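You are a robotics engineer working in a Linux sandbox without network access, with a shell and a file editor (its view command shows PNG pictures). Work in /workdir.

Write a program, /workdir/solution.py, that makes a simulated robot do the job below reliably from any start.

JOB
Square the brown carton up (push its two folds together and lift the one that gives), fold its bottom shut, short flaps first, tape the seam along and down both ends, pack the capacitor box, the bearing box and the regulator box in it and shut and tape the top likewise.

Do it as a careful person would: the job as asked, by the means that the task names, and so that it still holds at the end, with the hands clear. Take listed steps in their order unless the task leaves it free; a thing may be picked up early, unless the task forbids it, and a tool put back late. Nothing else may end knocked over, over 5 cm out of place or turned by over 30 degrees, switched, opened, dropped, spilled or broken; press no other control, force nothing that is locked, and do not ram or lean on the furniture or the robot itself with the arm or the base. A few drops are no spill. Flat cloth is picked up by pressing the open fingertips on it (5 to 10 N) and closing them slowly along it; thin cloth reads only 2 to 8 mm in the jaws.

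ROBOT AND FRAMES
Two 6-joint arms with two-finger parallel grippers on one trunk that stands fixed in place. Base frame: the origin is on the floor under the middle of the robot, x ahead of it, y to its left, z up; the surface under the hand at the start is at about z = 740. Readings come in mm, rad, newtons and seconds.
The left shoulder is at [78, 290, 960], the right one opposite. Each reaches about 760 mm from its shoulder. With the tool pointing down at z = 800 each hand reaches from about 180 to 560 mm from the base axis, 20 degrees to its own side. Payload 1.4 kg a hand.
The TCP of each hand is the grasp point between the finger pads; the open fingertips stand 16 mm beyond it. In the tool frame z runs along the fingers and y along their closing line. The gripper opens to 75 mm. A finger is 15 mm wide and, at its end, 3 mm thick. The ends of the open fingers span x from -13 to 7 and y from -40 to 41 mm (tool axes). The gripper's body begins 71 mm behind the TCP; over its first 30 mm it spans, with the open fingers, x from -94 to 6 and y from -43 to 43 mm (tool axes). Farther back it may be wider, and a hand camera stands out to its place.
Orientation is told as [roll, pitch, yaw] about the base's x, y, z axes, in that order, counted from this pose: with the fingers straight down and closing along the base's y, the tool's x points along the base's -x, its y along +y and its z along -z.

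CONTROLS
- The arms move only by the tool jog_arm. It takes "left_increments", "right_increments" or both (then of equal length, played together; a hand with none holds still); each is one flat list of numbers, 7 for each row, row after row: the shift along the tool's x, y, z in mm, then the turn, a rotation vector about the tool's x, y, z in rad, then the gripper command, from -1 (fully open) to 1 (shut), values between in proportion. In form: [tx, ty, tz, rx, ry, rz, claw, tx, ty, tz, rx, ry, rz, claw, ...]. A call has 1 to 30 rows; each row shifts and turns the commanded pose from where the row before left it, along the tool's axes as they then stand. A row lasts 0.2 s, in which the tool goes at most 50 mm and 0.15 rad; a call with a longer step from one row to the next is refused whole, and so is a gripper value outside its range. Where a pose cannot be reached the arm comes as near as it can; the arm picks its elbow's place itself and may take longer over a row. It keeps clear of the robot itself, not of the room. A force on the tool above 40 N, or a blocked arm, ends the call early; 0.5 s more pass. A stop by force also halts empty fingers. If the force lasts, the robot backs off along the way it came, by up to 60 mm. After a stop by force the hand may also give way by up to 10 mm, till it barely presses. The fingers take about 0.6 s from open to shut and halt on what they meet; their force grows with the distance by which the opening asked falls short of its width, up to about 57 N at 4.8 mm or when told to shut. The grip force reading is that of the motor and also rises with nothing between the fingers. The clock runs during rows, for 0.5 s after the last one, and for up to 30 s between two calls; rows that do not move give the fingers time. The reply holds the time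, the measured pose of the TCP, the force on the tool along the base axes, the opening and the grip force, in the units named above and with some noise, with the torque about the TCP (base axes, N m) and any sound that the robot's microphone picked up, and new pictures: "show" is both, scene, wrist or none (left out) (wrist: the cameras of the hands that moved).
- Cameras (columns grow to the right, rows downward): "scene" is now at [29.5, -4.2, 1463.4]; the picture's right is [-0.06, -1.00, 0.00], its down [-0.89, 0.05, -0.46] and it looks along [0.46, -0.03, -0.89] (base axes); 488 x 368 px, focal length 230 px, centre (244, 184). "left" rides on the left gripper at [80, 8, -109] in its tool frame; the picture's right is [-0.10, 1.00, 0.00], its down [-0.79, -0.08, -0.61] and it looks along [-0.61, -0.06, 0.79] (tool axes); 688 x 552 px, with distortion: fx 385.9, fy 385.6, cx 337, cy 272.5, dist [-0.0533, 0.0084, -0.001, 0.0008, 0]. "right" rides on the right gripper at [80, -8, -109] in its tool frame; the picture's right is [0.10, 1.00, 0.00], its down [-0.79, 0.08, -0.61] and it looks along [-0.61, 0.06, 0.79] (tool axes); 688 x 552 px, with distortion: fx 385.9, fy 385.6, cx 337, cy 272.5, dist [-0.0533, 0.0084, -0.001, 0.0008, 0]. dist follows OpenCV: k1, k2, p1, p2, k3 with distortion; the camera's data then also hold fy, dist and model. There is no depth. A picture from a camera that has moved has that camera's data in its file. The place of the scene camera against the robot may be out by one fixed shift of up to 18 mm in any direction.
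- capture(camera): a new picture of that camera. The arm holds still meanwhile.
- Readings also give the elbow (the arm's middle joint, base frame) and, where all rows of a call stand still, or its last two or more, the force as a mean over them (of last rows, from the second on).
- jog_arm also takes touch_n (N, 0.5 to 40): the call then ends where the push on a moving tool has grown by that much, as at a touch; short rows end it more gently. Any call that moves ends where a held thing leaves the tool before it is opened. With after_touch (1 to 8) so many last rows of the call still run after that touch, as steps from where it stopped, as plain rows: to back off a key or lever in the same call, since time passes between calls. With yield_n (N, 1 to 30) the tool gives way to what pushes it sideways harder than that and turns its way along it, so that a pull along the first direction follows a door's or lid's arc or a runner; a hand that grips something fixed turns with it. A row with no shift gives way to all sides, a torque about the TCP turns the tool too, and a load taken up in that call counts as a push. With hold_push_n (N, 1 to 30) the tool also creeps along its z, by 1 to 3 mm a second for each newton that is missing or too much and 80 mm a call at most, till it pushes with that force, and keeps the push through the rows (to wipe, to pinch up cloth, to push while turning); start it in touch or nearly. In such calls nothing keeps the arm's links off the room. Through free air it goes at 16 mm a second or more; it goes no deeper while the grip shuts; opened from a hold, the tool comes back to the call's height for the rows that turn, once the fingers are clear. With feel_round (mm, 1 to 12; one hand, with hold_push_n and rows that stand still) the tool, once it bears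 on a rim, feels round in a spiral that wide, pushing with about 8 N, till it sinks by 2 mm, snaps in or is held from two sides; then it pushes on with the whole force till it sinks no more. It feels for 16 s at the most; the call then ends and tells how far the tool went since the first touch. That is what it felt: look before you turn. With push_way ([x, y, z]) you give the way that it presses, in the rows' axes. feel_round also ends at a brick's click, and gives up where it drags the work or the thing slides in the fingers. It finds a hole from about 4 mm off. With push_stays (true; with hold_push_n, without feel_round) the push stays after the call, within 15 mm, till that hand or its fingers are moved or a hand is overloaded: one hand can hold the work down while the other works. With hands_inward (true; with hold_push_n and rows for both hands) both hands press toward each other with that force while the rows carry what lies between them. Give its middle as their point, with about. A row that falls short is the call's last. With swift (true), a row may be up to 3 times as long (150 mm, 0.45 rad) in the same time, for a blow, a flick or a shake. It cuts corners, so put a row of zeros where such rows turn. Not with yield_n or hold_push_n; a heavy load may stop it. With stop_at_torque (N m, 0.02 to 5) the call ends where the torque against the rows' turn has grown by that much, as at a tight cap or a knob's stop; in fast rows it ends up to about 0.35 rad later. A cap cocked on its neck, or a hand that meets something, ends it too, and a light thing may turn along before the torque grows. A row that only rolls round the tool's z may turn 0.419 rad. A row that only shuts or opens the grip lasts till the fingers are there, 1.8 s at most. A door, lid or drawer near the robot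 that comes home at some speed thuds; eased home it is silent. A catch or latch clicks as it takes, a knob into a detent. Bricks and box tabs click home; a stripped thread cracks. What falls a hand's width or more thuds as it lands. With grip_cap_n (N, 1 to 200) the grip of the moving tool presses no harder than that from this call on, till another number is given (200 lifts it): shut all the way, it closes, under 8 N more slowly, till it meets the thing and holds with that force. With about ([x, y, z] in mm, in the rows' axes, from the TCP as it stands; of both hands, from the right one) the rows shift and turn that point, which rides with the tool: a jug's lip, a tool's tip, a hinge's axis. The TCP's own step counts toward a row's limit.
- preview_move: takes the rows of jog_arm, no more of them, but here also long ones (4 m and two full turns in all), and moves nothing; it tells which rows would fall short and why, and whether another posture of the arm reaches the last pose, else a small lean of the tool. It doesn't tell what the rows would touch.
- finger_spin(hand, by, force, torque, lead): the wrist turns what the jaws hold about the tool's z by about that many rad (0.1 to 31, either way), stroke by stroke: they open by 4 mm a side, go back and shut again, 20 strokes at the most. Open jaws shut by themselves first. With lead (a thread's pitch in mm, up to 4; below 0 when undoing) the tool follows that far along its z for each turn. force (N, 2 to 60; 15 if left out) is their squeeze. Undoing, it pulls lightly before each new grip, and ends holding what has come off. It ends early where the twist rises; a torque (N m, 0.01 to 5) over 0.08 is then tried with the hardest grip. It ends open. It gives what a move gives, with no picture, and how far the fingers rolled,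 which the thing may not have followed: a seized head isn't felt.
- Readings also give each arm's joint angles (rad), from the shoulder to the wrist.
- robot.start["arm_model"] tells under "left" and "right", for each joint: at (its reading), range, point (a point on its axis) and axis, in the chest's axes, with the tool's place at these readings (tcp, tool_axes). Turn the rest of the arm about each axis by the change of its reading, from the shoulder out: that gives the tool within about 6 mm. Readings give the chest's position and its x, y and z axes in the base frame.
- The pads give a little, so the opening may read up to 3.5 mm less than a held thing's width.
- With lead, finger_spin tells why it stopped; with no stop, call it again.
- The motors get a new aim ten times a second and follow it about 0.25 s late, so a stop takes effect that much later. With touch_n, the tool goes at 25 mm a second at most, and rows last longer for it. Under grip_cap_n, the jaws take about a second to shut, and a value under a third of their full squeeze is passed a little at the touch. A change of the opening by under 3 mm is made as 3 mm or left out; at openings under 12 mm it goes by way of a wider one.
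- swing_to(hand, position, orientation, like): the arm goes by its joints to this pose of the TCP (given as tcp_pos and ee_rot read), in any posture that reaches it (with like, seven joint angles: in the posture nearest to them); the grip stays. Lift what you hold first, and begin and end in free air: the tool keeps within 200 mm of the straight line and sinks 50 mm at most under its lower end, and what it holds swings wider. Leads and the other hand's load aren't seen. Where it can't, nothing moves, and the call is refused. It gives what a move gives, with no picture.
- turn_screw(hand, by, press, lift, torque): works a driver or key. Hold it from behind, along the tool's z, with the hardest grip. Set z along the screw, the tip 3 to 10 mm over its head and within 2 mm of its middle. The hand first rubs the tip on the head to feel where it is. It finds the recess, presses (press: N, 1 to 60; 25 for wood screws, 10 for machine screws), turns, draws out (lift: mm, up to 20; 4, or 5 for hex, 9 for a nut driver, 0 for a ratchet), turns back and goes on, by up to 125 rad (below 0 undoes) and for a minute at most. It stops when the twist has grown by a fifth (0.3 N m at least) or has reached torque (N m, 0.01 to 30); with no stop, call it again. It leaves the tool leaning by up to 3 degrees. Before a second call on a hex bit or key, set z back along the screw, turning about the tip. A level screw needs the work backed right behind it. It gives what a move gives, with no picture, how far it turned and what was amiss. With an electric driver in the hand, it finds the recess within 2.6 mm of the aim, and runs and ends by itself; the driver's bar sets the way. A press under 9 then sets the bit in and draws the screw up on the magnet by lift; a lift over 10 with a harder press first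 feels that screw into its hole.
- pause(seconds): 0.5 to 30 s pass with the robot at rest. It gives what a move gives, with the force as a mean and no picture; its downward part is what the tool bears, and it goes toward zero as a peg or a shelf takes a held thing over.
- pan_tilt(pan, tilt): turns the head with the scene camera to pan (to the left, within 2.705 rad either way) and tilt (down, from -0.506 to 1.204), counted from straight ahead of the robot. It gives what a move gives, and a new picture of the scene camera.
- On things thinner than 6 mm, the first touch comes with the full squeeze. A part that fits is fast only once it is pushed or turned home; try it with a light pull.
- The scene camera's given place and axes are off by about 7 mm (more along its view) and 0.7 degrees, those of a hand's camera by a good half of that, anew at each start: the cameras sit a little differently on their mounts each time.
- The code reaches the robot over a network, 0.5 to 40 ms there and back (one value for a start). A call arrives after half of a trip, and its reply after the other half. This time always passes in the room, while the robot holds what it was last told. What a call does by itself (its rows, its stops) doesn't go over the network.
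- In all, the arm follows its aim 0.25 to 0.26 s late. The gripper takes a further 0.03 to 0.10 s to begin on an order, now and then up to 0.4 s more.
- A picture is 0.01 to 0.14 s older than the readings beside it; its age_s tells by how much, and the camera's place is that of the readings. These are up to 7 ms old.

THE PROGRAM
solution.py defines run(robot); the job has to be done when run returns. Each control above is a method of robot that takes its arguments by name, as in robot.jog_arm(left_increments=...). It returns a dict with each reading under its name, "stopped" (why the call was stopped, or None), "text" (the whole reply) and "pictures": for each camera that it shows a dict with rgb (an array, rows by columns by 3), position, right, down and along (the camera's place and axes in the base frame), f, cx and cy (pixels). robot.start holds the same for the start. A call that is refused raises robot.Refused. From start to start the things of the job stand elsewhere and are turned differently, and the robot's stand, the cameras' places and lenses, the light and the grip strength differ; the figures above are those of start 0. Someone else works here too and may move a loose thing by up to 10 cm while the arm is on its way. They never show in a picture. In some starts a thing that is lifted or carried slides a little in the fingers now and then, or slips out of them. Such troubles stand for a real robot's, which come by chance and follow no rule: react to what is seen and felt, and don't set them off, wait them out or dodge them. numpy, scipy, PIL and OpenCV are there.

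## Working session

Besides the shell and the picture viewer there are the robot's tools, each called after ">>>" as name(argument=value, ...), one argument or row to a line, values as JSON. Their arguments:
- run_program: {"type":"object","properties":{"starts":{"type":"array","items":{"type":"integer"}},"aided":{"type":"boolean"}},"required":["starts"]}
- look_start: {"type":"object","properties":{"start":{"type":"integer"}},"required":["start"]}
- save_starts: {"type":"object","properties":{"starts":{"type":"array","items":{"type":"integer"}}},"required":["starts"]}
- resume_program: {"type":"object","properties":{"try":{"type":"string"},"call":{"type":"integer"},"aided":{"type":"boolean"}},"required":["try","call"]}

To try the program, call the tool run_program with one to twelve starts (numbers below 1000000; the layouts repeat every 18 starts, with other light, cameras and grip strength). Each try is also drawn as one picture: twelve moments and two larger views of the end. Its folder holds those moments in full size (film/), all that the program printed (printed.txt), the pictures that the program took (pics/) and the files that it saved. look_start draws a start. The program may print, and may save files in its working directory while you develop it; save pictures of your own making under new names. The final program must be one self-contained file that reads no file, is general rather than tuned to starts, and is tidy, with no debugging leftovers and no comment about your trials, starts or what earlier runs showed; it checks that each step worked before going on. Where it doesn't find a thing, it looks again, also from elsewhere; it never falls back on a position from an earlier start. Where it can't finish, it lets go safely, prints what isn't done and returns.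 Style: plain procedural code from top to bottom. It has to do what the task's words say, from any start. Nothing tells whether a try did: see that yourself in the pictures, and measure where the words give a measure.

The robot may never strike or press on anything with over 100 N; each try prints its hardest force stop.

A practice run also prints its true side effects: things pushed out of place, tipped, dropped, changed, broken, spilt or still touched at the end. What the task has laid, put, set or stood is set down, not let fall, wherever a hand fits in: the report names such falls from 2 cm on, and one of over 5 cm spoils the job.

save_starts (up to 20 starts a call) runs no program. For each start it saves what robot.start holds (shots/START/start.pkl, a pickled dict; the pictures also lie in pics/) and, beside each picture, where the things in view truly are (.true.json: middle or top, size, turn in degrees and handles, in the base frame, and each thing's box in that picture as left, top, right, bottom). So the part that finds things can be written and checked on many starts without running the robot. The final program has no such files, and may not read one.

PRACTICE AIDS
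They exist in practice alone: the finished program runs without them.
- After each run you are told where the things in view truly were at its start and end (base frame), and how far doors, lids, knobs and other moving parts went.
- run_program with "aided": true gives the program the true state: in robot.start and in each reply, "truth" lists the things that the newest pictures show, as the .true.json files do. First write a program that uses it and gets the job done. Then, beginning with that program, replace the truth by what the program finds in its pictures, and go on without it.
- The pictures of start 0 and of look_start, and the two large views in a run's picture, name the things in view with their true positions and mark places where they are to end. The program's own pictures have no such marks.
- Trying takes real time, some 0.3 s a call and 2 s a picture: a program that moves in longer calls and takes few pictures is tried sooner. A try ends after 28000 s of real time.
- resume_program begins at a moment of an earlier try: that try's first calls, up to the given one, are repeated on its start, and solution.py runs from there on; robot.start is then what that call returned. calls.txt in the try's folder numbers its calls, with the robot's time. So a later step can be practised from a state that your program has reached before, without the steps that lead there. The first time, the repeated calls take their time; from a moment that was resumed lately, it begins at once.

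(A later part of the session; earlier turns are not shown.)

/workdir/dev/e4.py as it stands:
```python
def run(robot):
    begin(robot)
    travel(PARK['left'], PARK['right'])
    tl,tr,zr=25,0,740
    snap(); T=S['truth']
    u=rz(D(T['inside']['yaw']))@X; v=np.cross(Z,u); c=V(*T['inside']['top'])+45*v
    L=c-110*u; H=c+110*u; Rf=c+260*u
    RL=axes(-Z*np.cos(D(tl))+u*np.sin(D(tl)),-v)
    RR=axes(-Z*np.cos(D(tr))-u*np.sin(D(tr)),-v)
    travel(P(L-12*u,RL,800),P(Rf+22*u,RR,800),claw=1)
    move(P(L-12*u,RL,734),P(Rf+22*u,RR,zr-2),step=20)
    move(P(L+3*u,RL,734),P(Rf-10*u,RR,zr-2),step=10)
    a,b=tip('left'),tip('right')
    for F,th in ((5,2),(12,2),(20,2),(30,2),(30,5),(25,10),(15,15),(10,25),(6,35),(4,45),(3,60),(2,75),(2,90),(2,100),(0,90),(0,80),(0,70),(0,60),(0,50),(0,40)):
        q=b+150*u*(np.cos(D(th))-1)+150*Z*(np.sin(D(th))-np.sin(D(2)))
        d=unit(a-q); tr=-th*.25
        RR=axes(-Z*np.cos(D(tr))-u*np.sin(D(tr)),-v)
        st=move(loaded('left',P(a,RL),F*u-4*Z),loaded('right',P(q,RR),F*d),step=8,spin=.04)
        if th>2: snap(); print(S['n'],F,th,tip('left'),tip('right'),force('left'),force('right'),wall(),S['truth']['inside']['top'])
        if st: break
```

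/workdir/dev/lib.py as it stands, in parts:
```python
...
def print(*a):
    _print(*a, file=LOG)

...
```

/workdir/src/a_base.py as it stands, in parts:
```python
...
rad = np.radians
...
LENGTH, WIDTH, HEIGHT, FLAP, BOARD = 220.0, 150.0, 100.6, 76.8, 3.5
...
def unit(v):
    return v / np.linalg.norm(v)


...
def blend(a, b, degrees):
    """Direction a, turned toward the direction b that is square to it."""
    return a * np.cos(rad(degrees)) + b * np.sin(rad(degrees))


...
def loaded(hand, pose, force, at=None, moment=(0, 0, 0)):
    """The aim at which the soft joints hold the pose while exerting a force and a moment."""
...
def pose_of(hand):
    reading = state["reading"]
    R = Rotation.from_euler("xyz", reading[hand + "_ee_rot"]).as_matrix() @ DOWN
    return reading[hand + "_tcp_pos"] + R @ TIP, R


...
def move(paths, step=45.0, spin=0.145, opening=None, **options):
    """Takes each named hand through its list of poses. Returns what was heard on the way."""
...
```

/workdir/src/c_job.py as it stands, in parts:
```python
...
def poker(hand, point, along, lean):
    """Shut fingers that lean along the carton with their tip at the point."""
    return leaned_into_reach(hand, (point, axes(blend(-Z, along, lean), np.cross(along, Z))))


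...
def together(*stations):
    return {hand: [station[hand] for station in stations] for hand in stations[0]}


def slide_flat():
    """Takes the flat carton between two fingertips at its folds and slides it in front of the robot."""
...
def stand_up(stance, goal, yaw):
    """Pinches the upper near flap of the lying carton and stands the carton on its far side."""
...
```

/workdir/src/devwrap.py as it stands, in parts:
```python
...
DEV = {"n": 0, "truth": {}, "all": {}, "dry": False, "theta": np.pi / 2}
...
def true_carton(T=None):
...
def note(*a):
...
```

```bash
cd /workdir; ./l | grep -v "^  1[0-9][0-9] [0-9]" | cut -c1-190; src/rel 56 155-200 | sed 's/  */ /g'
```

```text
#### 056_start17
  153 == lay_on_side t=272 real=0 | w=87 bb=90 bf=90 bl=92 [ 416. -237.  866.] yaw -62
  197 == stand_upright t=324 real=42 | w=87 bb=90 bf=90 bl=92 [ 443. -231.  867.] yaw -65
155 l [ 351. -115. 868.] rel [-139. -2. 1.] F [0. 2. 2.] r [ 482. -360. 871.] rel [139. -4. 1.] F [ 0. -0. 1.] [ 416. -237. 867.] w=87
156 l [ 365. -137. 875.] rel [-114. -7. -4.] F [-6. 14. 1.] r [ 466. -335. 864.] rel [109. 2. 0.] F [ 7. -13. 0.] [ 418. -237. 867.] w=87
157 l [ 371. -132. 896.] rel [-114. -8. -4.] F [-3. 10. -2.] r [ 464. -334. 888.] rel [109. 2. 1.] F [ 5. -11. -2.] [ 420. -235. 889.] w=87
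158 l [ 371. -132. 926.] rel [-114. -8. -4.] F [-3. 10. -2.] r [ 463. -334. 918.] rel [109. 2. 1.] F [ 6. -11. -2.] [ 419. -235. 919.] w=87
159 l [ 371. -133. 915.] rel [-113. -8. -4.] F [-5. 13. 2.] r [ 463. -335. 907.] rel [109. 2. 1.] F [ 4. -11. 1.] [ 420. -235. 908.] w=87
160 l [ 371. -132. 925.] rel [-114. -8. -4.] F [-4. 12. -1.] r [ 463. -335. 919.] rel [109. 2. 1.] F [ 5. -11. -2.] [ 420. -235. 919.] w=87
161 l [ 371. -132. 914.] rel [-114. -7. -4.] F [-4. 12. 1.] r [ 463. -335. 908.] rel [109. 2. 1.] F [ 4. -11. 1.] [ 420. -235. 908.] w=87
162 l [ 371. -132. 913.] rel [-114. -7. -4.] F [-3. 8. 2.] r [ 463. -335. 905.] rel [109. 2. 0.] F [ 1. -6. 0.] [ 420. -235. 907.] w=87
163 l [ 370. -132. 912.] rel [-114. -7. -3.] F [-3. 7. 2.] r [ 463. -336. 904.] rel [109. 3. 0.] F [ 1. -4. -0.] [ 420. -236. 906.] w=87
164 l [ 369. -133. 912.] rel [-115. -7. -3.] F [-1. 6. 1.] r [ 465. -336. 904.] rel [110. 3. 0.] F [ 1. -5. -1.] [ 420. -236. 906.] w=87
165 l [ 370. -132. 911.] rel [-115. -7. -3.] F [-0. 1. -1.] r [ 465. -337. 904.] rel [110. 3. -0.] F [ 0. -3. -0.] [ 420. -236. 906.] w=87
166 l [ 368. -134. 910.] rel [-116. -6. -3.] F [-1. 3. 1.] r [ 467. -338. 903.] rel [111. 3. -0.] F [-0. -2. -0.] [ 420. -238. 905.] w=87
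167 l [ 367. -135. 910.] rel [-116. -6. -3.] F [-1. 4. 2.] r [ 468. -339. 903.] rel [111. 2. -0.] F [-0. -0. -0.] [ 420. -239. 905.] w=87
168 l [ 366. -135. 909.] rel [-116. -14. -4.] F [-1. 0. 1.] r [ 468. -339. 903.] rel [112. -6. -2.] F [-1. -0. -1.] [ 423. -237. 897.] w=87
169 l [ 366. -135. 908.] rel [-117. -31. -3.] F [-0. 2. 1.] r [ 468. -340. 904.] rel [113. -26. 2.] F [-2. 3. -0.] [ 423. -237. 878.] w=87
170 l [ 364. -134. 867.] rel [-120. -1. -19.] F [-1. 2. 3.] r [ 470. -340. 871.] rel [112. -4. -16.] F [ 1. -1. 1.] [ 434. -233. 867.] w=87
171 l [ 353. -114. 858.] rel [-143. 8. -19.] F [ 1. -1. -2.] r [ 480. -357. 868.] rel [132. -1. -15.] F [-2. 3. 0.] [ 434. -233. 867.] w=87
172 l [ 353. -116. 921.] rel [-141. -55. -20.] F [ 1. -2. -2.] r [ 479. -356. 918.] rel [131. -51. -15.] F [-0. 1. -2.] [ 434. -233. 867.] w=87
173 l [ 353. -116. 910.] rel [-140. -43. -20.] F [1. 1. 1.] r [ 483. -358. 911.] rel [134. -45. -13.] F [-1. 1. 1.] [ 434. -233. 867.] w=87
174 l [ 353. -116. 923.] rel [-141. -57. -20.] F [ 0. -1. -2.] r [ 478. -357. 918.] rel [131. -51. -16.] F [ 1. 0. -1.] [ 434. -233. 867.] w=87
175 l [ 353. -116. 909.] rel [-141. -43. -20.] F [ 1. -0. 2.] r [ 482. -359. 911.] rel [135. -45. -13.] F [-0. -0. 1.] [ 434. -233. 867.] w=87
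177 l [ 371. -108. 867.] rel [-140. -0. -0.] F [-2. 0. 2.] r [ 498. -354. 873.] rel [137. -6. 3.] F [-1. 0. 1.] [ 434. -233. 867.] w=87
178 l [ 386. -129. 874.] rel [-112. -7. -4.] F [-6. 14. 2.] r [ 483. -333. 867.] rel [113. -0. 6.] F [ 6. -13. -1.] [ 434. -231. 867.] w=87
179 l [ 390. -124. 885.] rel [-112. -9. -4.] F [-2. 8. -5.] r [ 481. -331. 891.] rel [113. -17. 11.] F [ 4. -11. -2.] [ 432. -228. 876.] w=87
180 l [ 392. -123. 914.] rel [-112. -8. -4.] F [-3. 10. -3.] r [ 480. -331. 921.] rel [113. -15. 11.] F [ 5. -11. -1.] [ 432. -228. 906.] w=87
181 l [ 391. -123. 902.] rel [-112. -7. -4.] F [-4. 14. 0.] r [ 480. -331. 910.] rel [113. -15. 11.] F [ 2. -9. 1.] [ 432. -228. 895.] w=87
182 l [ 392. -123. 915.] rel [-112. -8. -4.] F [-2. 11. -3.] r [ 480. -330. 921.] rel [113. -15. 12.] F [ 3. -13. -2.] [ 432. -228. 906.] w=87
183 l [ 392. -123. 903.] rel [-112. -7. -4.] F [-3. 11. 1.] r [ 481. -331. 910.] rel [113. -15. 11.] F [ 3. -11. 1.] [ 433. -228. 895.] w=87
184 l [ 392. -123. 903.] rel [-113. -7. -4.] F [-3. 8. 1.] r [ 481. -332. 908.] rel [114. -13. 9.] F [ 2. -8. 0.] [ 434. -228. 896.] w=87
185 l [ 392. -123. 903.] rel [-113. -7. -4.] F [-2. 7. -1.] r [ 482. -332. 908.] rel [114. -14. 9.] F [ 1. -5. 0.] [ 434. -228. 895.] w=87
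186 l [ 391. -124. 903.] rel [-113. -7. -3.] F [-1. 5. -0.] r [ 484. -333. 909.] rel [115. -17. 8.] F [ 2. -6. -1.] [ 435. -229. 894.] w=87
187 l [ 390. -124. 902.] rel [-114. -6. -4.] F [-1. 6. 1.] r [ 484. -334. 908.] rel [116. -20. 5.] F [-1. -2. 1.] [ 436. -228. 892.] w=87
188 l [ 389. -125. 901.] rel [-115. -6. -3.] F [-0. 4. 0.] r [ 485. -335. 908.] rel [116. -24. 1.] F [ 4. -7. 0.] [ 438. -228. 889.] w=87
189 l [ 388. -125. 900.] rel [-115. -6. -3.] F [-1. 2. -0.] r [ 486. -336. 907.] rel [116. -28. -0.] F [ 2. -4. 0.] [ 438. -228. 887.] w=87
190 l [ 388. -125. 900.] rel [-115. -6. -3.] F [-1. 2. 0.] r [ 485. -336. 907.] rel [116. -27. 2.] F [ 0. 0. -1.] [ 436. -229. 887.] w=87
191 l [ 387. -125. 898.] rel [-117. -32. -4.] F [1. 1. 0.] r [ 486. -337. 906.] rel [116. -40. -6.] F [-0. 1. 0.] [ 441. -229. 867.] w=87
192 l [ 387. -129. 878.] rel [-116. -11. -6.] F [-1. 3. 3.] r [ 489. -338. 872.] rel [117. -6. -4.] F [ 1. -2. 1.] [ 443. -231. 867.] w=87
193 l [ 374. -107. 857.] rel [-141. 9. -9.] F [ 1. -1. -2.] r [ 497. -354. 868.] rel [134. -1. -4.] F [-2. 3. 1.] [ 443. -231. 867.] w=87
194 l [ 375. -110. 923.] rel [-139. -56. -9.] F [ 2. -1. -2.] r [ 495. -353. 918.] rel [133. -51. -5.] F [ 0. 1. -0.] [ 443. -231. 867.] w=87
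195 l [ 375. -110. 910.] rel [-138. -43. -9.] F [-0. -2. 1.] r [ 498. -355. 911.] rel [136. -44. -4.] F [ 1. -0. 1.] [ 443. -231. 867.] w=87
196 l [ 374. -110. 923.] rel [-139. -57. -10.] F [ 0. -0. -2.] r [ 494. -353. 917.] rel [132. -50. -6.] F [ 1. -2. -2.] [ 443. -231. 867.] w=87
197 l [ 374. -110. 910.] rel [-139. -44. -10.] F [-0. -0. 2.] r [ 498. -356. 911.] rel [136. -44. -4.] F [0. 1. 3.] [ 443. -231. 867.] w=87
```

```bash
cd /workdir/src
cat > /tmp/x.py <<'E'

def square_up():
    slide_flat()
    along, stop, start = -Y, pose_of("left")[0], pose_of("right")[0]

    def station(force, angle, lean, other):
        fold = start + WIDTH * (blend(along, Z, angle) - blend(along, Z, 2))
        return {"left": loaded("left", poker("left", stop, along, lean), force * along - 4 * Z),
                "right": loaded("right", poker("right", fold, along, other), force * unit(stop - fold))}
    move(together(station(8, 2, 16, -4), station(10, 14, 16, -4)), step=12, spin=0.07)
    note("lifted", stop, start)
    for force in (12, 17, 22):
        for i, other in enumerate((2, -4, -10, -16)):
            for lean in (24, 18, 12, 6)[::(-1) ** i]:
                move(together(station(force, 14, lean, other)), step=12, spin=0.07)
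                if not DEV["dry"] and true_carton()[2] > rad(2.4):
                    note("opened", force, lean, other)
                    return
    note("never")
STEPS = tuple(globals()[f.__name__] for f in STEPS)
E
EXTRA=/tmp/x.py ./mk 3
```

```text
clear_work_place/fla {'leaf': (5, 6, 'left')}
dry end 72 calls 75 s 
```

>>> run_program(
  starts=[3,17,0,5,8],
  aided=true,
)

```text
start 3: the program ran to its end; ended at 116 s after 95 calls; force stops 0; side effects: none; picture: runs/057_start3/film.png
truly, at the start (base frame, mm): capacitor box middle [516.0, -5.0, 758.0], turned 11.0 degrees; brown carton inside top [482.0, -195.0, 818.0], turned -103.0 degrees; bearing box middle [303.0, -87.0, 754.0], turned 14.0 degrees; regulator box middle [454.0, 195.0, 762.0], turned -26.0 degrees; brown carton back bottom flap middle [405.0, -331.0, 751.0], turned to 0.0 degrees (shut 90.0, open 0.0); brown carton front bottom flap middle [439.0, -185.0, 742.0], turned to 0.0 degrees (shut 90.0, open 0.0); brown carton left bottom flap middle [451.0, -152.0, 748.0], turned to 0.0 degrees (shut 90.0, open 0.0); brown carton right bottom flap middle [400.0, -366.0, 744.0], turned to -0.0 degrees (shut 90.0, open 0.0); brown carton back wall middle [491.0, -351.0, 751.0], turned to 178.0 degrees (shut 90.0, open 0.0); brown carton left wall middle [533.0, -171.0, 748.0], turned to 2.0 degrees (shut 90.0, open 0.0); brown carton back top flap middle [578.0, -372.0, 751.0], turned to 0.0 degrees (shut 90.0, open 0.0); brown carton front top flap middle [612.0, -226.0, 742.0], turned to 0.0 degrees (shut 90.0, open 0.0); brown carton left top flap middle [616.0, -191.0, 748.0], turned to 0.0 degrees (shut 90.0, open 0.0)
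truly, at the end (base frame, mm): brown carton middle [490.0, -5.0, 742.0], turned -104.0 degrees; capacitor box middle [414.0, 282.0, 758.0], turned 1.0 degrees; brown carton inside top [447.0, 6.0, 818.0], turned -104.0 degrees; bearing box middle [500.0, 279.0, 754.0], turned 0.0 degrees; regulator box middle [315.0, 280.0, 762.0], turned 0.0 degrees; brown carton right wall middle [446.0, -185.0, 744.0], turned to 2.0 degrees (shut 90.0, open 0.0); brown carton back wall middle [454.0, -150.0, 751.0], turned to 178.0 degrees (shut 90.0, open 0.0); brown carton right bottom flap middle [364.0, -164.0, 744.0], turned to -0.0 degrees (shut 90.0, open 0.0); brown carton back bottom flap middle [368.0, -129.0, 751.0], turned to 0.0 degrees (shut 90.0, open 0.0); brown carton front bottom flap middle [404.0, 16.0, 742.0], turned to 0.0 degrees (shut 90.0, open 0.0); brown carton right top flap middle [529.0, -205.0, 744.0], turned to -0.0 degrees (shut 90.0, open 0.0); brown carton left bottom flap middle [416.0, 50.0, 748.0], turned to 0.4 degrees (shut 90.0, open 0.0); brown carton left wall middle [498.0, 29.0, 748.0], turned to 2.0 degrees (shut 90.0, open 0.0); brown carton back top flap middle [541.0, -171.0, 751.0], turned to 0.0 degrees (shut 90.0, open 0.0); brown carton front top flap middle [576.0, -26.0, 742.0], turned to 0.0 degrees (shut 90.0, open 0.0); brown carton left top flap middle [581.0, 9.0, 748.0], turned to 0.0 degrees (shut 90.0, open 0.0)
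truly, parts that move: brown carton back bottom flap turns from 90 (shut) to 0 (open) degrees: 0 at the start, 0 to 0 on the way, 0 at the end; brown carton front bottom flap turns from 90 (shut) to 0 (open) degrees: 0 at the start, 0 to 0 on the way, 0 at the end; brown carton left bottom flap turns from 90 (shut) to 0 (open) degrees: 0 at the start, 0 to 0.4 on the way, 0.4 at the end; brown carton right bottom flap turns from 90 (shut) to 0 (open) degrees: -0 at the start, -0 to -0 on the way, -0 at the end; brown carton back wall turns from 90 (shut) to 0 (open) degrees: 178 at the start, 178 to 178 on the way, 178 at the end; brown carton left wall turns from 90 (shut) to 0 (open) degrees: 2 at the start, 2 to 2 on the way, 2 at the end; brown carton back top flap turns from 90 (shut) to 0 (open) degrees: 0 at the start, 0 to 0 on the way, 0 at the end; brown carton front top flap turns from 90 (shut) to 0 (open) degrees: 0 at the start, 0 to 0 on the way, 0 at the end

start 17: the program ran to its end; ended at 27 s after 20 calls; force stops 1, the hardest at 40 N; side effects: pk capacitor is still touched; picture: runs/057_start17/film.png
truly, at the start (base frame, mm): brown carton middle [290.0, -25.0, 742.0], turned -90.0 degrees; capacitor box middle [392.0, 158.0, 758.0], turned -68.0 degrees; brown carton inside top [245.0, -25.0, 818.0], turned -90.0 degrees; bearing box middle [414.0, 297.0, 754.0], turned 44.0 degrees; regulator box middle [501.0, 176.0, 762.0], turned 169.0 degrees; brown carton left wall middle [290.0, 10.0, 748.0], turned to 2.0 degrees (shut 90.0, open 0.0); brown carton front bottom flap middle [201.0, -25.0, 742.0], turned to 0.0 degrees (shut 90.0, open 0.0); brown carton left bottom flap middle [205.0, 10.0, 748.0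], turned to 0.0 degrees (shut 90.0, open 0.0); brown carton back wall middle [290.0, -175.0, 751.0], turned to 178.0 degrees (shut 90.0, open 0.0); brown carton back bottom flap middle [201.0, -175.0, 751.0], turned to 0.0 degrees (shut 90.0, open 0.0); brown carton left top flap middle [375.0, 10.0, 748.0], turned to 0.0 degrees (shut 90.0, open 0.0); brown carton front top flap middle [379.0, -25.0, 742.0], turned to 0.0 degrees (shut 90.0, open 0.0); brown carton back top flap middle [379.0, -175.0, 751.0], turned to 0.0 degrees (shut 90.0, open 0.0); carton leaflet middle [669.0, -100.0, 873.0], turned -90.0 degrees; red tape gun middle [304.0, -466.0, 769.0], turned 10.0 degrees
truly, at the end (base frame, mm): brown carton middle [290.0, -25.0, 742.0], turned -90.0 degrees; capacitor box middle [385.0, 162.0, 758.0], turned -67.0 degrees; brown carton inside top [245.0, -25.0, 818.0], turned -90.0 degrees; bearing box middle [414.0, 297.0, 754.0], turned 44.0 degrees; regulator box middle [316.0, 279.0, 762.0], turned -179.0 degrees; brown carton left top flap middle [375.0, 10.0, 748.0], turned to 0.0 degrees (shut 90.0, open 0.0); brown carton left wall middle [290.0, 10.0, 748.0], turned to 2.0 degrees (shut 90.0, open 0.0); brown carton front top flap middle [379.0, -25.0, 742.0], turned to 0.0 degrees (shut 90.0, open 0.0); brown carton left bottom flap middle [205.0, 10.0, 748.0], turned to 0.0 degrees (shut 90.0, open 0.0); red tape gun middle [304.0, -466.0, 769.0], turned 10.0 degrees; brown carton front bottom flap middle [201.0, -25.0, 742.0], turned to 0.0 degrees (shut 90.0, open 0.0); brown carton right top flap middle [375.0, -210.0, 744.0], turned to -0.0 degrees (shut 90.0, open 0.0); brown carton back wall middle [290.0, -175.0, 751.0], turned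 to 178.0 degrees (shut 90.0, open 0.0); brown carton back top flap middle [379.0, -175.0, 751.0], turned to 0.0 degrees (shut 90.0, open 0.0); brown carton back bottom flap middle [201.0, -175.0, 751.0], turned to 0.0 degrees (shut 90.0, open 0.0); carton leaflet middle [669.0, -100.0, 873.0], turned -90.0 degrees
truly, parts that move: brown carton left wall turns from 90 (shut) to 0 (open) degrees: 2 at the start, 2 to 2 on the way, 2 at the end; brown carton front bottom flap turns from 90 (shut) to 0 (open) degrees: 0 at the start, 0 to 0 on the way, 0 at the end; brown carton left bottom flap turns from 90 (shut) to 0 (open) degrees: 0 at the start, 0 to 0 on the way, 0 at the end; brown carton back wall turns from 90 (shut) to 0 (open) degrees: 178 at the start, 178 to 178 on the way, 178 at the end; brown carton back bottom flap turns from 90 (shut) to 0 (open) degrees: 0 at the start, 0 to 0 on the way, 0 at the end; brown carton left top flap turns from 90 (shut) to 0 (open) degrees: 0 at the start, 0 to 0 on the way, 0 at the end; brown carton front top flap turns from 90 (shut) to 0 (open) degrees: 0 at the start, 0 to 0 on the way, 0 at the end; brown carton back top flap turns from 90 (shut) to 0 (open) degrees: 0 at the start, 0 to 0 on the way, 0 at the end

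start 0: the program ran to its end; ended at 89 s after 72 calls; force stops 0; side effects: spares right is still touched; spares back is still touched; spares left is still touched; picture: runs/057_start0/film.png
truly, at the start (base frame, mm): brown carton middle [332.0, -89.0, 742.0], turned -85.0 degrees; capacitor box middle [369.0, 84.0, 758.0], turned -72.0 degrees; brown carton inside top [288.0, -93.0, 818.0], turned -85.0 degrees; bearing box middle [536.0, 183.0, 754.0], turned 44.0 degrees; regulator box middle [416.0, 187.0, 762.0], turned 102.0 degrees; brown carton left wall middle [329.0, -54.0, 748.0], turned to 2.0 degrees (shut 90.0, open 0.0); brown carton left bottom flap middle [245.0, -62.0, 748.0], turned to 0.0 degrees (shut 90.0, open 0.0); brown carton front bottom flap middle [244.0, -97.0, 742.0], turned to 0.0 degrees (shut 90.0, open 0.0); brown carton back wall middle [346.0, -238.0, 751.0], turned to 178.0 degrees (shut 90.0, open 0.0); brown carton left top flap middle [414.0, -46.0, 748.0], turned to 0.0 degrees (shut 90.0, open 0.0); brown carton back bottom flap middle [257.0, -246.0, 751.0], turned to 0.0 degrees (shut 90.0, open 0.0); brown carton front top flap middle [421.0, -81.0, 742.0], turned to 0.0 degrees (shut 90.0, open 0.0); brown carton back top flap middle [434.0, -230.0, 751.0], turned to 0.0 degrees (shut 90.0, open 0.0); red tape gun middle [426.0, -434.0, 769.0], turned 14.0 degrees; carton leaflet middle [723.0, -225.0, 873.0], turned -96.0 degrees
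truly, at the end (base frame, mm): brown carton middle [433.0, -57.0, 750.0], turned -87.0 degrees; capacitor box middle [509.0, 284.0, 758.0], turned 4.0 degrees; brown carton inside top [388.0, -53.0, 827.0], turned -87.0 degrees; bearing box middle [417.0, 278.0, 754.0], turned 4.0 degrees; regulator box middle [318.0, 281.0, 762.0], turned -177.0 degrees; brown carton left wall middle [431.0, -21.0, 754.0], turned to 2.4 degrees (shut 90.0, open 0.0); brown carton right wall middle [441.0, -241.0, 768.0], turned to 2.4 degrees (shut 90.0, open 0.0); red tape gun middle [426.0, -434.0, 769.0], turned 14.0 degrees; brown carton left top flap middle [516.0, -17.0, 754.0], turned to 0.0 degrees (shut 90.0, open 0.0); brown carton back wall middle [439.0, -205.0, 772.0], turned to 177.6 degrees (shut 90.0, open 0.0); brown carton right bottom flap middle [356.0, -245.0, 768.0], turned to -0.0 degrees (shut 90.0, open 0.0); brown carton left bottom flap middle [346.0, -25.0, 754.0], turned to 0.0 degrees (shut 90.0, open 0.0); brown carton front top flap middle [521.0, -53.0, 750.0], turned to 0.0 degrees (shut 90.0, open 0.0); brown carton back bottom flap middle [351.0, -209.0, 772.0], turned to 0.0 degrees (shut 90.0, open 0.0); brown carton back top flap middle [528.0, -201.0, 772.0], turned to 0.0 degrees (shut 90.0, open 0.0); brown carton front bottom flap middle [344.0, -61.0, 750.0], turned to -0.0 degrees (shut 90.0, open 0.0)
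truly, parts that move: brown carton left wall turns from 90 (shut) to 0 (open) degrees: 2 at the start, 2 to 2.4 on the way, 2.4 at the end; brown carton left bottom flap turns from 90 (shut) to 0 (open) degrees: 0 at the start, 0 to 0 on the way, 0 at the end; brown carton front bottom flap turns from 90 (shut) to 0 (open) degrees: 0 at the start, 0 to 0 on the way, -0 at the end; brown carton back wall turns from 90 (shut) to 0 (open) degrees: 178 at the start, 177.6 to 178 on the way, 177.6 at the end; brown carton left top flap turns from 90 (shut) to 0 (open) degrees: 0 at the start, 0 to 0 on the way, 0 at the end; brown carton back bottom flap turns from 90 (shut) to 0 (open) degrees: 0 at the start, 0 to 0 on the way, 0 at the end; brown carton front top flap turns from 90 (shut) to 0 (open) degrees: 0 at the start, 0 to 0 on the way, 0 at the end; brown carton back top flap turns from 90 (shut) to 0 (open) degrees: 0 at the start, 0 to 0 on the way, 0 at the end

start 5: the program ran to its end; ended at 58 s after 43 calls; force stops 0; side effects: spares is still touched; spares back is still touched; picture: runs/057_start5/film.png
truly, at the start (base frame, mm): brown carton middle [459.0, -12.0, 742.0], turned -102.0 degrees; capacitor box middle [323.0, 314.0, 758.0], turned -18.0 degrees; brown carton inside top [415.0, -3.0, 818.0], turned -102.0 degrees; bearing box middle [310.0, 151.0, 754.0], turned 96.0 degrees; regulator box middle [514.0, 247.0, 762.0], turned 131.0 degrees; brown carton back bottom flap middle [342.0, -141.0, 751.0], turned to 0.0 degrees (shut 90.0, open 0.0); brown carton front bottom flap middle [372.0, 5.0, 742.0], turned to 0.0 degrees (shut 90.0, open 0.0); brown carton left bottom flap middle [383.0, 39.0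, 748.0], turned to 0.0 degrees (shut 90.0, open 0.0); brown carton back wall middle [429.0, -159.0, 751.0], turned to 178.0 degrees (shut 90.0, open 0.0); brown carton left wall middle [466.0, 22.0, 748.0], turned to 2.0 degrees (shut 90.0, open 0.0); brown carton back top flap middle [516.0, -177.0, 751.0], turned to 0.0 degrees (shut 90.0, open 0.0); brown carton front top flap middle [546.0, -30.0, 742.0], turned to 0.0 degrees (shut 90.0, open 0.0); brown carton left top flap middle [549.0, 5.0, 748.0], turned to 0.0 degrees (shut 90.0, open 0.0)
truly, at the end (base frame, mm): brown carton middle [438.0, -49.0, 750.0], turned -92.0 degrees; capacitor box middle [323.0, 314.0, 758.0], turned -18.0 degrees; brown carton inside top [393.0, -43.0, 826.0], turned -92.0 degrees; bearing box middle [501.0, 282.0, 754.0], turned -178.0 degrees; regulator box middle [419.0, 279.0, 762.0], turned -178.0 degrees; brown carton right wall middle [432.0, -234.0, 766.0], turned to 2.4 degrees (shut 90.0, open 0.0); brown carton left wall middle [439.0, -14.0, 755.0], turned to 2.4 degrees (shut 90.0, open 0.0); brown carton back wall middle [433.0, -198.0, 771.0], turned to 177.6 degrees (shut 90.0, open 0.0); brown carton left bottom flap middle [354.0, -11.0, 754.0], turned to -0.0 degrees (shut 90.0, open 0.0); brown carton right bottom flap middle [347.0, -231.0, 765.0], turned to -0.0 degrees (shut 90.0, open 0.0); brown carton left top flap middle [524.0, -16.0, 755.0], turned to 0.0 degrees (shut 90.0, open 0.0); brown carton back top flap middle [522.0, -201.0, 772.0], turned to 0.0 degrees (shut 90.0, open 0.0); brown carton back bottom flap middle [345.0, -195.0, 770.0], turned to 0.0 degrees (shut 90.0, open 0.0); brown carton front bottom flap middle [349.0, -47.0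, 749.0], turned to 0.4 degrees (shut 90.0, open 0.0); brown carton front top flap middle [527.0, -52.0, 751.0], turned to 0.0 degrees (shut 90.0, open 0.0); red tape gun middle [511.0, -462.0, 769.0], turned 13.0 degrees
truly, parts that move: brown carton back bottom flap turns from 90 (shut) to 0 (open) degrees: 0 at the start, 0 to 0 on the way, 0 at the end; brown carton front bottom flap turns from 90 (shut) to 0 (open) degrees: 0 at the start, 0 to 0.4 on the way, 0.4 at the end; brown carton left bottom flap turns from 90 (shut) to 0 (open) degrees: 0 at the start, 0 to 0 on the way, -0 at the end; brown carton back wall turns from 90 (shut) to 0 (open) degrees: 178 at the start, 177.6 to 178 on the way, 177.6 at the end; brown carton left wall turns from 90 (shut) to 0 (open) degrees: 2 at the start, 2 to 2.4 on the way, 2.4 at the end; brown carton back top flap turns from 90 (shut) to 0 (open) degrees: 0 at the start, 0 to 0 on the way, 0 at the end; brown carton front top flap turns from 90 (shut) to 0 (open) degrees: 0 at the start, 0 to 0 on the way, 0 at the end; brown carton left top flap turns from 90 (shut) to 0 (open) degrees: 0 at the start, 0 to 0 on the way, 0 at the end

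start 8: the program ran to its end; ended at 106 s after 84 calls; force stops 0; side effects: none; picture: runs/057_start8/film.png
truly, at the start (base frame, mm): brown carton middle [539.0, -193.0, 742.0], turned -103.0 degrees; capacitor box middle [351.0, -29.0, 758.0], turned 142.0 degrees; brown carton inside top [496.0, -183.0, 818.0], turned -103.0 degrees; bearing box middle [372.0, 69.0, 754.0], turned 58.0 degrees; regulator box middle [543.0, 102.0, 762.0], turned -100.0 degrees; brown carton back bottom flap middle [418.0, -319.0, 751.0], turned to 0.0 degrees (shut 90.0, open 0.0); brown carton front bottom flap middle [453.0, -173.0, 742.0], turned to 0.0 degrees (shut 90.0, open 0.0); brown carton left bottom flap middle [464.0, -140.0, 748.0], turned to 0.0 degrees (shut 90.0, open 0.0); brown carton back wall middle [505.0, -339.0, 751.0], turned to 178.0 degrees (shut 90.0, open 0.0); brown carton left wall middle [547.0, -159.0, 748.0], turned to 2.0 degrees (shut 90.0, open 0.0); brown carton back top flap middle [591.0, -360.0, 751.0], turned to 0.0 degrees (shut 90.0, open 0.0); brown carton front top flap middle [626.0, -214.0, 742.0], turned to 0.0 degrees (shut 90.0, open 0.0); brown carton left top flap middle [630.0, -179.0, 748.0], turned to 0.0 degrees (shut 90.0, open 0.0)
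truly, at the end (base frame, mm): capacitor box middle [501.0, 286.0, 758.0], turned 179.0 degrees; brown carton inside top [466.0, 8.0, 819.0], turned -106.0 degrees; bearing box middle [421.0, 281.0, 754.0], turned 177.0 degrees; regulator box middle [319.0, 280.0, 762.0], turned 179.0 degrees; brown carton right wall middle [456.0, -183.0, 744.0], turned to 2.0 degrees (shut 90.0, open 0.0); brown carton back bottom flap middle [381.0, -124.0, 751.0], turned to 0.0 degrees (shut 90.0, open 0.0); brown carton right bottom flap middle [375.0, -158.0, 744.0], turned to -0.0 degrees (shut 90.0, open 0.0); brown carton back wall middle [466.0, -149.0, 751.0], turned to 178.0 degrees (shut 90.0, open 0.0); brown carton front bottom flap middle [423.0, 20.0, 742.0], turned to -0.0 degrees (shut 90.0, open 0.0); brown carton right top flap middle [538.0, -207.0, 744.0], turned to -0.0 degrees (shut 90.0, open 0.0); brown carton left bottom flap middle [437.0, 53.0, 748.0], turned to 0.4 degrees (shut 90.0, open 0.0); brown carton back top flap middle [551.0, -174.0, 751.0], turned to 0.0 degrees (shut 90.0, open 0.0); brown carton left wall middle [519.0, 29.0, 748.0], turned to 2.0 degrees (shut 90.0, open 0.0); brown carton left top flap middle [600.0, 5.0, 748.0], turned to 0.0 degrees (shut 90.0, open 0.0); carton leaflet middle [834.0, -193.0, 873.0], turned -82.0 degrees
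truly, parts that move: brown carton back bottom flap turns from 90 (shut) to 0 (open) degrees: 0 at the start, 0 to 0 on the way, 0 at the end; brown carton front bottom flap turns from 90 (shut) to 0 (open) degrees: 0 at the start, 0 to 0 on the way, -0 at the end; brown carton left bottom flap turns from 90 (shut) to 0 (open) degrees: 0 at the start, 0 to 0.4 on the way, 0.4 at the end; brown carton back wall turns from 90 (shut) to 0 (open) degrees: 178 at the start, 178 to 178 on the way, 178 at the end; brown carton left wall turns from 90 (shut) to 0 (open) degrees: 2 at the start, 2 to 2 on the way, 2 at the end; brown carton back top flap turns from 90 (shut) to 0 (open) degrees: 0 at the start, 0 to 0 on the way, 0 at the end; brown carton front top flap turns from 90 (shut) to 0 (open) degrees: 0 at the start, 0 to 0 on the way, 0 at the end; brown carton left top flap turns from 90 (shut) to 0 (open) degrees: 0 at the start, 0 to 0 on the way, 0 at the end
```

```bash
cd /workdir; ./l | cut -c1-190
```

```text
#### 057_start0
  0 == survey t=0 real=0 | w=2  [ 339. -164.  746.] yaw -85
  2 == clear_work_place t=3 real=2 | w=2  [ 339. -164.  746.] yaw -85
  30 == square_up t=45 real=31 | w=2  [ 339. -164.  746.] yaw -85
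  35 lifted [430.2  47.  742.1] [ 431.7 -318.4  741.6] | w=2  [ 430. -131.  759.] yaw -89 tilt [ 4. -0. 86.]
  72 opened 22 6 -4 | w=2  [ 436. -131.  761.] yaw -87 tilt [ 5.  0. 85.]
  72 == stand_on_top_flaps t=89 real=69 | w=2  [ 436. -131.  761.] yaw -87 tilt [ 5.  0. 85.]
#### 057_start17
  0 == survey t=0 real=0 | w=2  [ 290. -100.  746.] yaw -90
  2 == clear_work_place t=3 real=2 | w=2  [ 290. -100.  746.] yaw -90
  ## 18 ['stopped in row 2 (left hand): the held thing left the tool; the commanded pose is now the measured one']
  ## 20 ['stopped in row 4 (left hand): the force on the tool passed its limit at 40 N (the readings are from after the stop); the commanded pose is now the measured one']
require:262 < move:216 < take_box:377 < stock_box:394 < clear_work_place:416 RuntimeError('a move was stopped (stopped in row 4 (left hand): the force on the tool passed its limit at 40 N (t
  20 failed | w=2  [ 290. -100.  746.] yaw -90
#### 057_start3
  0 == survey t=0 real=0 | w=2  [ 508. -278.  746.] yaw -103
  2 == clear_work_place t=3 real=2 | w=2  [ 508. -278.  746.] yaw -103
  ## 8 ['stopped in row 2 (left hand): the held thing left the tool; the commanded pose is now the measured one']
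  42 == square_up t=59 real=35 | w=2  [ 508. -278.  746.] yaw -103
  47 lifted [434.8  15.7 751.4] [ 434.7 -305.8  739.5] | w=2  [472. -78. 746.] yaw -104
  95 never | w=2  [472. -77. 746.] yaw -104
  95 == stand_on_top_flaps t=116 real=64 | w=2  [472. -77. 746.] yaw -104
#### 057_start5
  0 == survey t=0 real=0 | w=2  [444. -86. 746.] yaw -102
  2 == clear_work_place t=4 real=2 | w=2  [444. -86. 746.] yaw -102
  21 == square_up t=33 real=22 | w=2  [444. -86. 746.] yaw -102
  26 lifted [439.   48.7 743.2] [ 429.1 -313.5  742.3] | w=2  [ 434. -126.  759.] yaw -92 tilt [ 4.  0. 86.]
  43 opened 17 24 2 | w=2  [ 436. -124.  760.] yaw -92 tilt [ 4.  1. 86.]
  43 == stand_on_top_flaps t=58 real=43 | w=2  [ 436. -124.  760.] yaw -92 tilt [ 4.  1. 86.]
#### 057_start8
  0 == survey t=0 real=0 | w=2  [ 522. -266.  746.] yaw -103
  2 == clear_work_place t=2 real=2 | w=2  [ 522. -266.  746.] yaw -103
  31 == square_up t=48 real=32 | w=2  [ 522. -266.  746.] yaw -103
  36 lifted [433.1  16.8 748.9] [ 438.3 -301.9  740.4] | w=2  [487. -77. 746.] yaw -106
  84 never | w=2  [487. -77. 746.] yaw -106
  84 == stand_on_top_flaps t=106 real=60 | w=2  [487. -77. 746.] yaw -106
```

```bash
cd /workdir; python3 - <<'E'
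import json
for t in json.load(open('shots/17/pics/000_scene.true.json'))['things']:
    if 'carton' in t['name'] and 'leaf' not in t['name']: print({k:v for k,v in t.items() if k not in('box','shut','open','unit','kind')})
E
grep -n "square\|lean" dev/e4.py | head -20; ls dev; src/rel 57.5 24-43 | sed 's/  */ /g' | tail -8;  src/rel 57.0 60-72 | sed 's/  */ /g' | tail -9
```

```text
{'name': 'brown carton', 'centre': [290.0, -25.0, 742.0], 'size': [220.0, 101.0, 4.0], 'yaw': -90.0, 'tilt': 0, 'foot_top_z': [740.0, 743.0]}
{'name': 'brown carton inside', 'top': [245.0, -25.0, 818.0], 'size': [208.0, 138.0], 'yaw': -90.0}
{'name': 'brown carton left wall', 'centre': [290.0, 10.0, 748.0], 'moves': 'turns', 'axis': [-1.0, 0.0, 0.0], 'pivot': [290.0, -65.0, 749.0], 'now': 2.0, 'shut_open': [90.0, 0.0]}
{'name': 'brown carton front bottom flap', 'centre': [201.0, -25.0, 742.0], 'handles': [[171.0, 11.0, 742.0]], 'moves': 'turns', 'axis': [0.0, 1.0, 0.0], 'pivot': [239.0, -25.0, 742.0], 'now': 0.0, 'shut_open': [90.0, 0.0]}
{'name': 'brown carton left bottom flap', 'centre': [205.0, 10.0, 748.0], 'handles': [[175.0, -14.0, 749.0]], 'moves': 'turns', 'axis': [0.0, -1.0, 0.03], 'pivot': [243.0, 10.0, 748.0], 'now': 0.0, 'shut_open': [90.0, 0.0]}
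{'name': 'brown carton back wall', 'centre': [290.0, -175.0, 751.0], 'moves': 'turns', 'axis': [-1.0, 0.0, 0.0], 'pivot': [290.0, -285.0, 749.0], 'now': 178.0, 'shut_open': [90.0, 0.0]}
{'name': 'brown carton back bottom flap', 'centre': [201.0, -175.0, 751.0], 'handles': [[171.0, -211.0, 751.0]], 'moves': 'turns', 'axis': [0.0, -1.0, 0.0], 'pivot': [239.0, -175.0, 751.0], 'now': 0.0, 'shut_open': [90.0, 0.0]}
{'name': 'brown carton left top flap', 'centre': [375.0, 10.0, 748.0], 'handles': [[405.0, 10.0, 748.0]], 'moves': 'turns', 'axis': [0.0, 1.0, -0.03], 'pivot': [337.0, 10.0, 748.0], 'now': 0.0, 'shut_open': [90.0, 0.0]}
{'name': 'brown carton front top flap', 'centre': [379.0, -25.0, 742.0], 'handles': [[409.0, -25.0, 742.0]], 'moves': 'turns', 'axis': [0.0, -1.0, 0.0], 'pivot': [341.0, -25.0, 742.0], 'now': 0.0, 'shut_open': [90.0, 0.0]}
{'name': 'brown carton back top flap', 'centre': [379.0, -175.0, 751.0], 'handles': [[409.0, -175.0, 751.0]], 'moves': 'turns', 'axis': [0.0, 1.0, 0.0], 'pivot': [341.0, -175.0, 751.0], 'now': 0.0, 'shut_open': [90.0, 0.0]}
coll.py
dry.py
e1.py
e10.py
e11.py
e12.py
e13.py
e14.py
e15.py
e16.py
e17.py
e18.py
e19.py
e2.py
e20.py
e21.py
e22.py
e23.py
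e24.py
e25.py
e3.py
e4.py
e5.py
e6.py
e7.py
e8.py
e9.py
kin.py
lib.py
lib0.py
mk
s1.py
s2.py
s3.py
sheet.py
steps.py
t1.py
util.py
36 l [438. 48. 741.] rel [-174. -2. -7.] F [-2. 14. 3.] r [ 429. -307. 775.] rel [183. 1. -5.] F [ -3. -10. 3.] [ 435. -124. 764.] w=2
37 l [438. 47. 741.] rel [-173. -2. -6.] F [-0. 14. 5.] r [ 429. -307. 775.] rel [183. 1. -5.] F [ -2. -10. 1.] [ 435. -124. 763.] w=2
38 l [438. 48. 742.] rel [-173. -3. -6.] F [-4. 14. 2.] r [ 429. -307. 775.] rel [183. 1. -5.] F [ -3. -10. 0.] [ 435. -125. 763.] w=2
39 l [438. 48. 742.] rel [-174. -2. -6.] F [-3. 13. 4.] r [ 429. -308. 775.] rel [183. 1. -6.] F [ -2. -10. 1.] [ 434. -125. 764.] w=2
40 l [439. 48. 742.] rel [-174. -2. -6.] F [5. 9. 5.] r [ 428. -308. 775.] rel [183. 1. -6.] F [ -2. -11. 0.] [ 434. -125. 764.] w=2
41 l [438. 48. 741.] rel [-174. -2. -7.] F [ 1. 10. 3.] r [ 429. -307. 775.] rel [184. 1. -6.] F [ -2. -11. 2.] [ 434. -124. 764.] w=2
42 l [438. 49. 741.] rel [-174. -3. -7.] F [0. 9. 3.] r [ 429. -307. 775.] rel [184. 1. -6.] F [ -3. -11. 1.] [ 434. -124. 764.] w=2
43 l [439. 47. 742.] rel [-172. -2. -7.] F [ 4. 13. 3.] r [ 432. -304. 769.] rel [180. 2. -4.] F [ 0. -17. 1.] [ 436. -124. 760.] w=2
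64 l [431. 44. 745.] rel [-175. 3. -3.] F [-4. 19. 5.] r [ 436. -309. 774.] rel [179. -2. -7.] F [ -2. -14. 2.] [ 433. -131. 764.] w=2
65 l [431. 44. 744.] rel [-175. 3. -3.] F [ 7. 14. 5.] r [ 436. -310. 774.] rel [179. -2. -7.] F [ -2. -15. -0.] [ 433. -131. 764.] w=2
66 l [431. 44. 743.] rel [-176. 3. -4.] F [ 4. 14. 5.] r [ 436. -310. 774.] rel [179. -2. -7.] F [ -2. -15. 1.] [ 433. -131. 764.] w=2
67 l [430. 44. 742.] rel [-176. 3. -5.] F [ 0. 16. 5.] r [ 436. -310. 774.] rel [179. -2. -7.] F [ -3. -15. 1.] [ 433. -131. 764.] w=2
68 l [431. 42. 743.] rel [-174. 3. -4.] F [ 3. 20. 5.] r [ 446. -312. 769.] rel [181. -1. -6.] F [ 3. -23. 0.] [ 437. -131. 761.] w=2
69 l [431. 42. 743.] rel [-174. 3. -4.] F [-5. 24. 3.] r [ 446. -311. 769.] rel [181. -1. -6.] F [ 4. -22. 1.] [ 437. -131. 761.] w=2
70 l [431. 42. 744.] rel [-174. 3. -3.] F [-5. 24. 4.] r [ 446. -311. 769.] rel [181. -1. -6.] F [ 3. -22. 0.] [ 437. -131. 761.] w=2
71 l [431. 42. 745.] rel [-174. 3. -3.] F [-7. 26. 4.] r [ 446. -311. 769.] rel [181. -1. -6.] F [ 4. -22. -0.] [ 437. -131. 761.] w=2
72 l [431. 42. 745.] rel [-174. 3. -2.] F [-4. 24. 2.] r [ 442. -310. 769.] rel [180. -2. -6.] F [ 3. -19. -0.] [ 436. -131. 761.] w=2
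```

```bash
cd /workdir/src; cat > /tmp/x.py <<'E'

def square_up():
    slide_flat()
    along, stop, start = -Y, pose_of("left")[0], pose_of("right")[0]

    def station(force, angle, lean, other):
        fold = start + WIDTH * (blend(along, Z, angle) - blend(along, Z, 2))
        return {"left": loaded("left", poker("left", stop, along, lean), force * along - 4 * Z),
                "right": loaded("right", poker("right", fold, along, other), force * unit(stop - fold))}
    move(together(station(8, 2, 16, -4), station(10, 14, 16, -4)), step=12, spin=0.07)
    note("lifted", stop, start)
    w = lambda: DEV["all"]["left wall"]["now"]
    for lean in (16, 6, 25, -4):
        for other in (0, -10, -20, -30, 8):
            out = []
            for force in (8, 14, 18, 22, 25, 25, 25):
                move(together(station(force, 14, lean, other)), step=25, spin=0.14)
                out.append(w())
                if w() > out[0] + 0.7: break
            move(together(station(8, 14, lean, other)), step=25, spin=0.14)
            note(lean, other, out, w())
STEPS = tuple(globals()[f.__name__] for f in STEPS)
E
EXTRA=/tmp/x.py ./mk 1 054.3 30
```

```text
square_up/fla {'leaf': (-18, 33, 'left'), 'arms': (-1, 192, '(47, 87)')}
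dry end 195 calls 155 s 
```

>>> resume_program(
  try="054_start3",
  call=30,
  aided=true,
)

```text
start 3: the program ran to its end; ended at 175 s after 126 calls; force stops 0; side effects: spares back is still touched; spares left is still touched; picture: runs/058_start3/film.png
truly, at the start (base frame, mm): capacitor box middle [516.0, -5.0, 758.0], turned 11.0 degrees; brown carton inside top [482.0, -195.0, 818.0], turned -103.0 degrees; bearing box middle [303.0, -87.0, 754.0], turned 14.0 degrees; regulator box middle [454.0, 195.0, 762.0], turned -26.0 degrees; brown carton back bottom flap middle [405.0, -331.0, 751.0], turned to 0.0 degrees (shut 90.0, open 0.0); brown carton front bottom flap middle [439.0, -185.0, 742.0], turned to 0.0 degrees (shut 90.0, open 0.0); brown carton left bottom flap middle [451.0, -152.0, 748.0], turned to 0.0 degrees (shut 90.0, open 0.0); brown carton right bottom flap middle [400.0, -366.0, 744.0], turned to -0.0 degrees (shut 90.0, open 0.0); brown carton back wall middle [491.0, -351.0, 751.0], turned to 178.0 degrees (shut 90.0, open 0.0); brown carton left wall middle [533.0, -171.0, 748.0], turned to 2.0 degrees (shut 90.0, open 0.0); brown carton back top flap middle [578.0, -372.0, 751.0], turned to 0.0 degrees (shut 90.0, open 0.0); brown carton front top flap middle [612.0, -226.0, 742.0], turned to 0.0 degrees (shut 90.0, open 0.0); brown carton left top flap middle [616.0, -191.0, 748.0], turned to 0.0 degrees (shut 90.0, open 0.0)
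truly, at the end (base frame, mm): capacitor box middle [414.0, 281.0, 758.0], turned 2.0 degrees; brown carton inside top [404.0, -65.0, 819.0], turned -92.0 degrees; bearing box middle [499.0, 283.0, 754.0], turned 0.0 degrees; regulator box middle [315.0, 283.0, 762.0], turned 0.0 degrees; brown carton left wall middle [450.0, -29.0, 762.0], turned to 12.5 degrees (shut 90.0, open 0.0); brown carton right wall middle [443.0, -250.0, 758.0], turned to 12.5 degrees (shut 90.0, open 0.0); brown carton left bottom flap middle [365.0, -27.0, 762.0], turned to -0.0 degrees (shut 90.0, open 0.0); brown carton back wall middle [444.0, -213.0, 778.0], turned to 167.5 degrees (shut 90.0, open 0.0); brown carton right bottom flap middle [359.0, -247.0, 758.0], turned to -0.0 degrees (shut 90.0, open 0.0); brown carton left top flap middle [535.0, -31.0, 762.0], turned to -0.0 degrees (shut 90.0, open 0.0); brown carton front bottom flap middle [360.0, -64.0, 742.0], turned to 0.0 degrees (shut 90.0, open 0.0); brown carton back top flap middle [533.0, -215.0, 778.0], turned to -0.0 degrees (shut 90.0, open 0.0); brown carton back bottom flap middle [356.0, -210.0, 778.0], turned to -0.0 degrees (shut 90.0, open 0.0); carton leaflet middle [847.0, -215.0, 873.0], turned -88.0 degrees
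truly, parts that move: brown carton back bottom flap turns from 90 (shut) to 0 (open) degrees: 0 at the start, 0 to 0 on the way, -0 at the end; brown carton front bottom flap turns from 90 (shut) to 0 (open) degrees: 0 at the start, 0 to 0 on the way, 0 at the end; brown carton left bottom flap turns from 90 (shut) to 0 (open) degrees: 0 at the start, 0 to 0 on the way, -0 at the end; brown carton right bottom flap turns from 90 (shut) to 0 (open) degrees: -0 at the start, -0 to -0 on the way, -0 at the end; brown carton back wall turns from 90 (shut) to 0 (open) degrees: 178 at the start, 164.1 to 178 on the way, 167.5 at the end; brown carton left wall turns from 90 (shut) to 0 (open) degrees: 2 at the start, 2 to 15.9 on the way, 12.5 at the end; brown carton back top flap turns from 90 (shut) to 0 (open) degrees: 0 at the start, 0 to 0 on the way, -0 at the end; brown carton front top flap turns from 90 (shut) to 0 (open) degrees: 0 at the start, 0 to 0.2 on the way, 0.2 at the end
```

```bash
cd /workdir; ./l | cut -c1-190
```

```text
#### 058_start3
  30 == square_up t=45 real=0 | w=2  [ 508. -278.  746.] yaw -103
  35 lifted [434.   40.7 743.4] [ 439.4 -327.4  740.6] | w=2  [ 447. -140.  758.] yaw -92 tilt [ 4. -0. 86.]
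  43 16 0 [2.0, 2.0, 2.1, 2.1, 2.1, 2.1, 2.1] 2.1 | w=2  [ 448. -139.  761.] yaw -92 tilt [ 5.  0. 85.]
  51 16 -10 [2.1, 2.1, 2.1, 2.1, 2.1, 2.1, 2.1] 2.1 | w=2  [ 449. -139.  763.] yaw -92 tilt [ 5.  0. 85.]
  59 16 -20 [2.1, 2.1, 2.1, 2.1, 2.1, 2.1, 2.1] 2.1 | w=2  [ 449. -139.  762.] yaw -92 tilt [ 5. -0. 85.]
  67 16 -30 [2.1, 2.1, 2.1, 2.1, 2.1, 2.1, 2.1] 2.1 | w=2  [ 449. -140.  762.] yaw -92 tilt [ 5. -0. 85.]
  75 16 8 [2.1, 2.1, 2.1, 2.1, 2.1, 2.1, 2.1] 2.1 | w=2  [ 448. -140.  760.] yaw -92 tilt [ 4.  0. 86.]
  83 6 0 [2.2, 2.2, 2.2, 2.2, 2.2, 2.2, 2.2] 2.2 | w=2  [ 447. -139.  761.] yaw -92 tilt [ 4.  0. 86.]
  91 6 -10 [2.2, 2.2, 2.2, 2.3, 2.3, 2.3, 2.3] 2.3 | w=2  [ 448. -139.  763.] yaw -91 tilt [ 5. -0. 85.]
  99 6 -20 [2.3, 2.3, 2.3, 2.3, 2.3, 2.3, 2.3] 2.3 | w=2  [ 448. -139.  761.] yaw -91 tilt [ 5.  0. 85.]
  107 6 -30 [2.3, 2.3, 2.3, 2.3, 2.3, 2.3, 2.3] 2.3 | w=2  [ 447. -139.  763.] yaw -92 tilt [ 5.  0. 85.]
  113 6 8 [2.3, 2.3, 2.3, 2.3, 11.6] 12.5 | w=12  [ 447. -138.  760.] yaw -92
  118 25 0 [12.3, 12.5, 12.7, 13.3] 13.1 | w=13  [ 446. -137.  761.] yaw -92
  121 25 -10 [11.7, 15.1] 14.3 | w=14  [ 447. -137.  763.] yaw -91
  124 25 -20 [13.8, 15.3] 15.1 | w=15  [ 447. -137.  764.] yaw -92
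  127 25 -30 [14.4, 15.9] 15.6 | w=16  [ 447. -137.  764.] yaw -92
  131 25 8 [11.7, 12.1, 12.8] 12.8 | w=13  [ 447. -138.  761.] yaw -91
  137 -4 0 [12.5, 12.6, 13.0, 13.1, 13.4] 13.6 | w=14  [ 447. -138.  761.] yaw -92
  140 -4 -10 [13.6, 14.9] 14.6 | w=15  [ 447. -138.  762.] yaw -92
  146 -4 -20 [14.5, 14.7, 14.8, 15.2, 15.3] 14.4 | w=14  [ 447. -139.  762.] yaw -92
  151 -4 -30 [14.2, 14.6, 14.6, 15.4] 14.9 | w=15  [ 446. -139.  763.] yaw -92
  156 -4 8 [11.5, 11.8, 12.0, 12.3] 12.5 | w=12  [ 447. -139.  760.] yaw -92
  156 == stand_on_top_flaps t=175 real=117 | w=12  [ 447. -139.  760.] yaw -92
```

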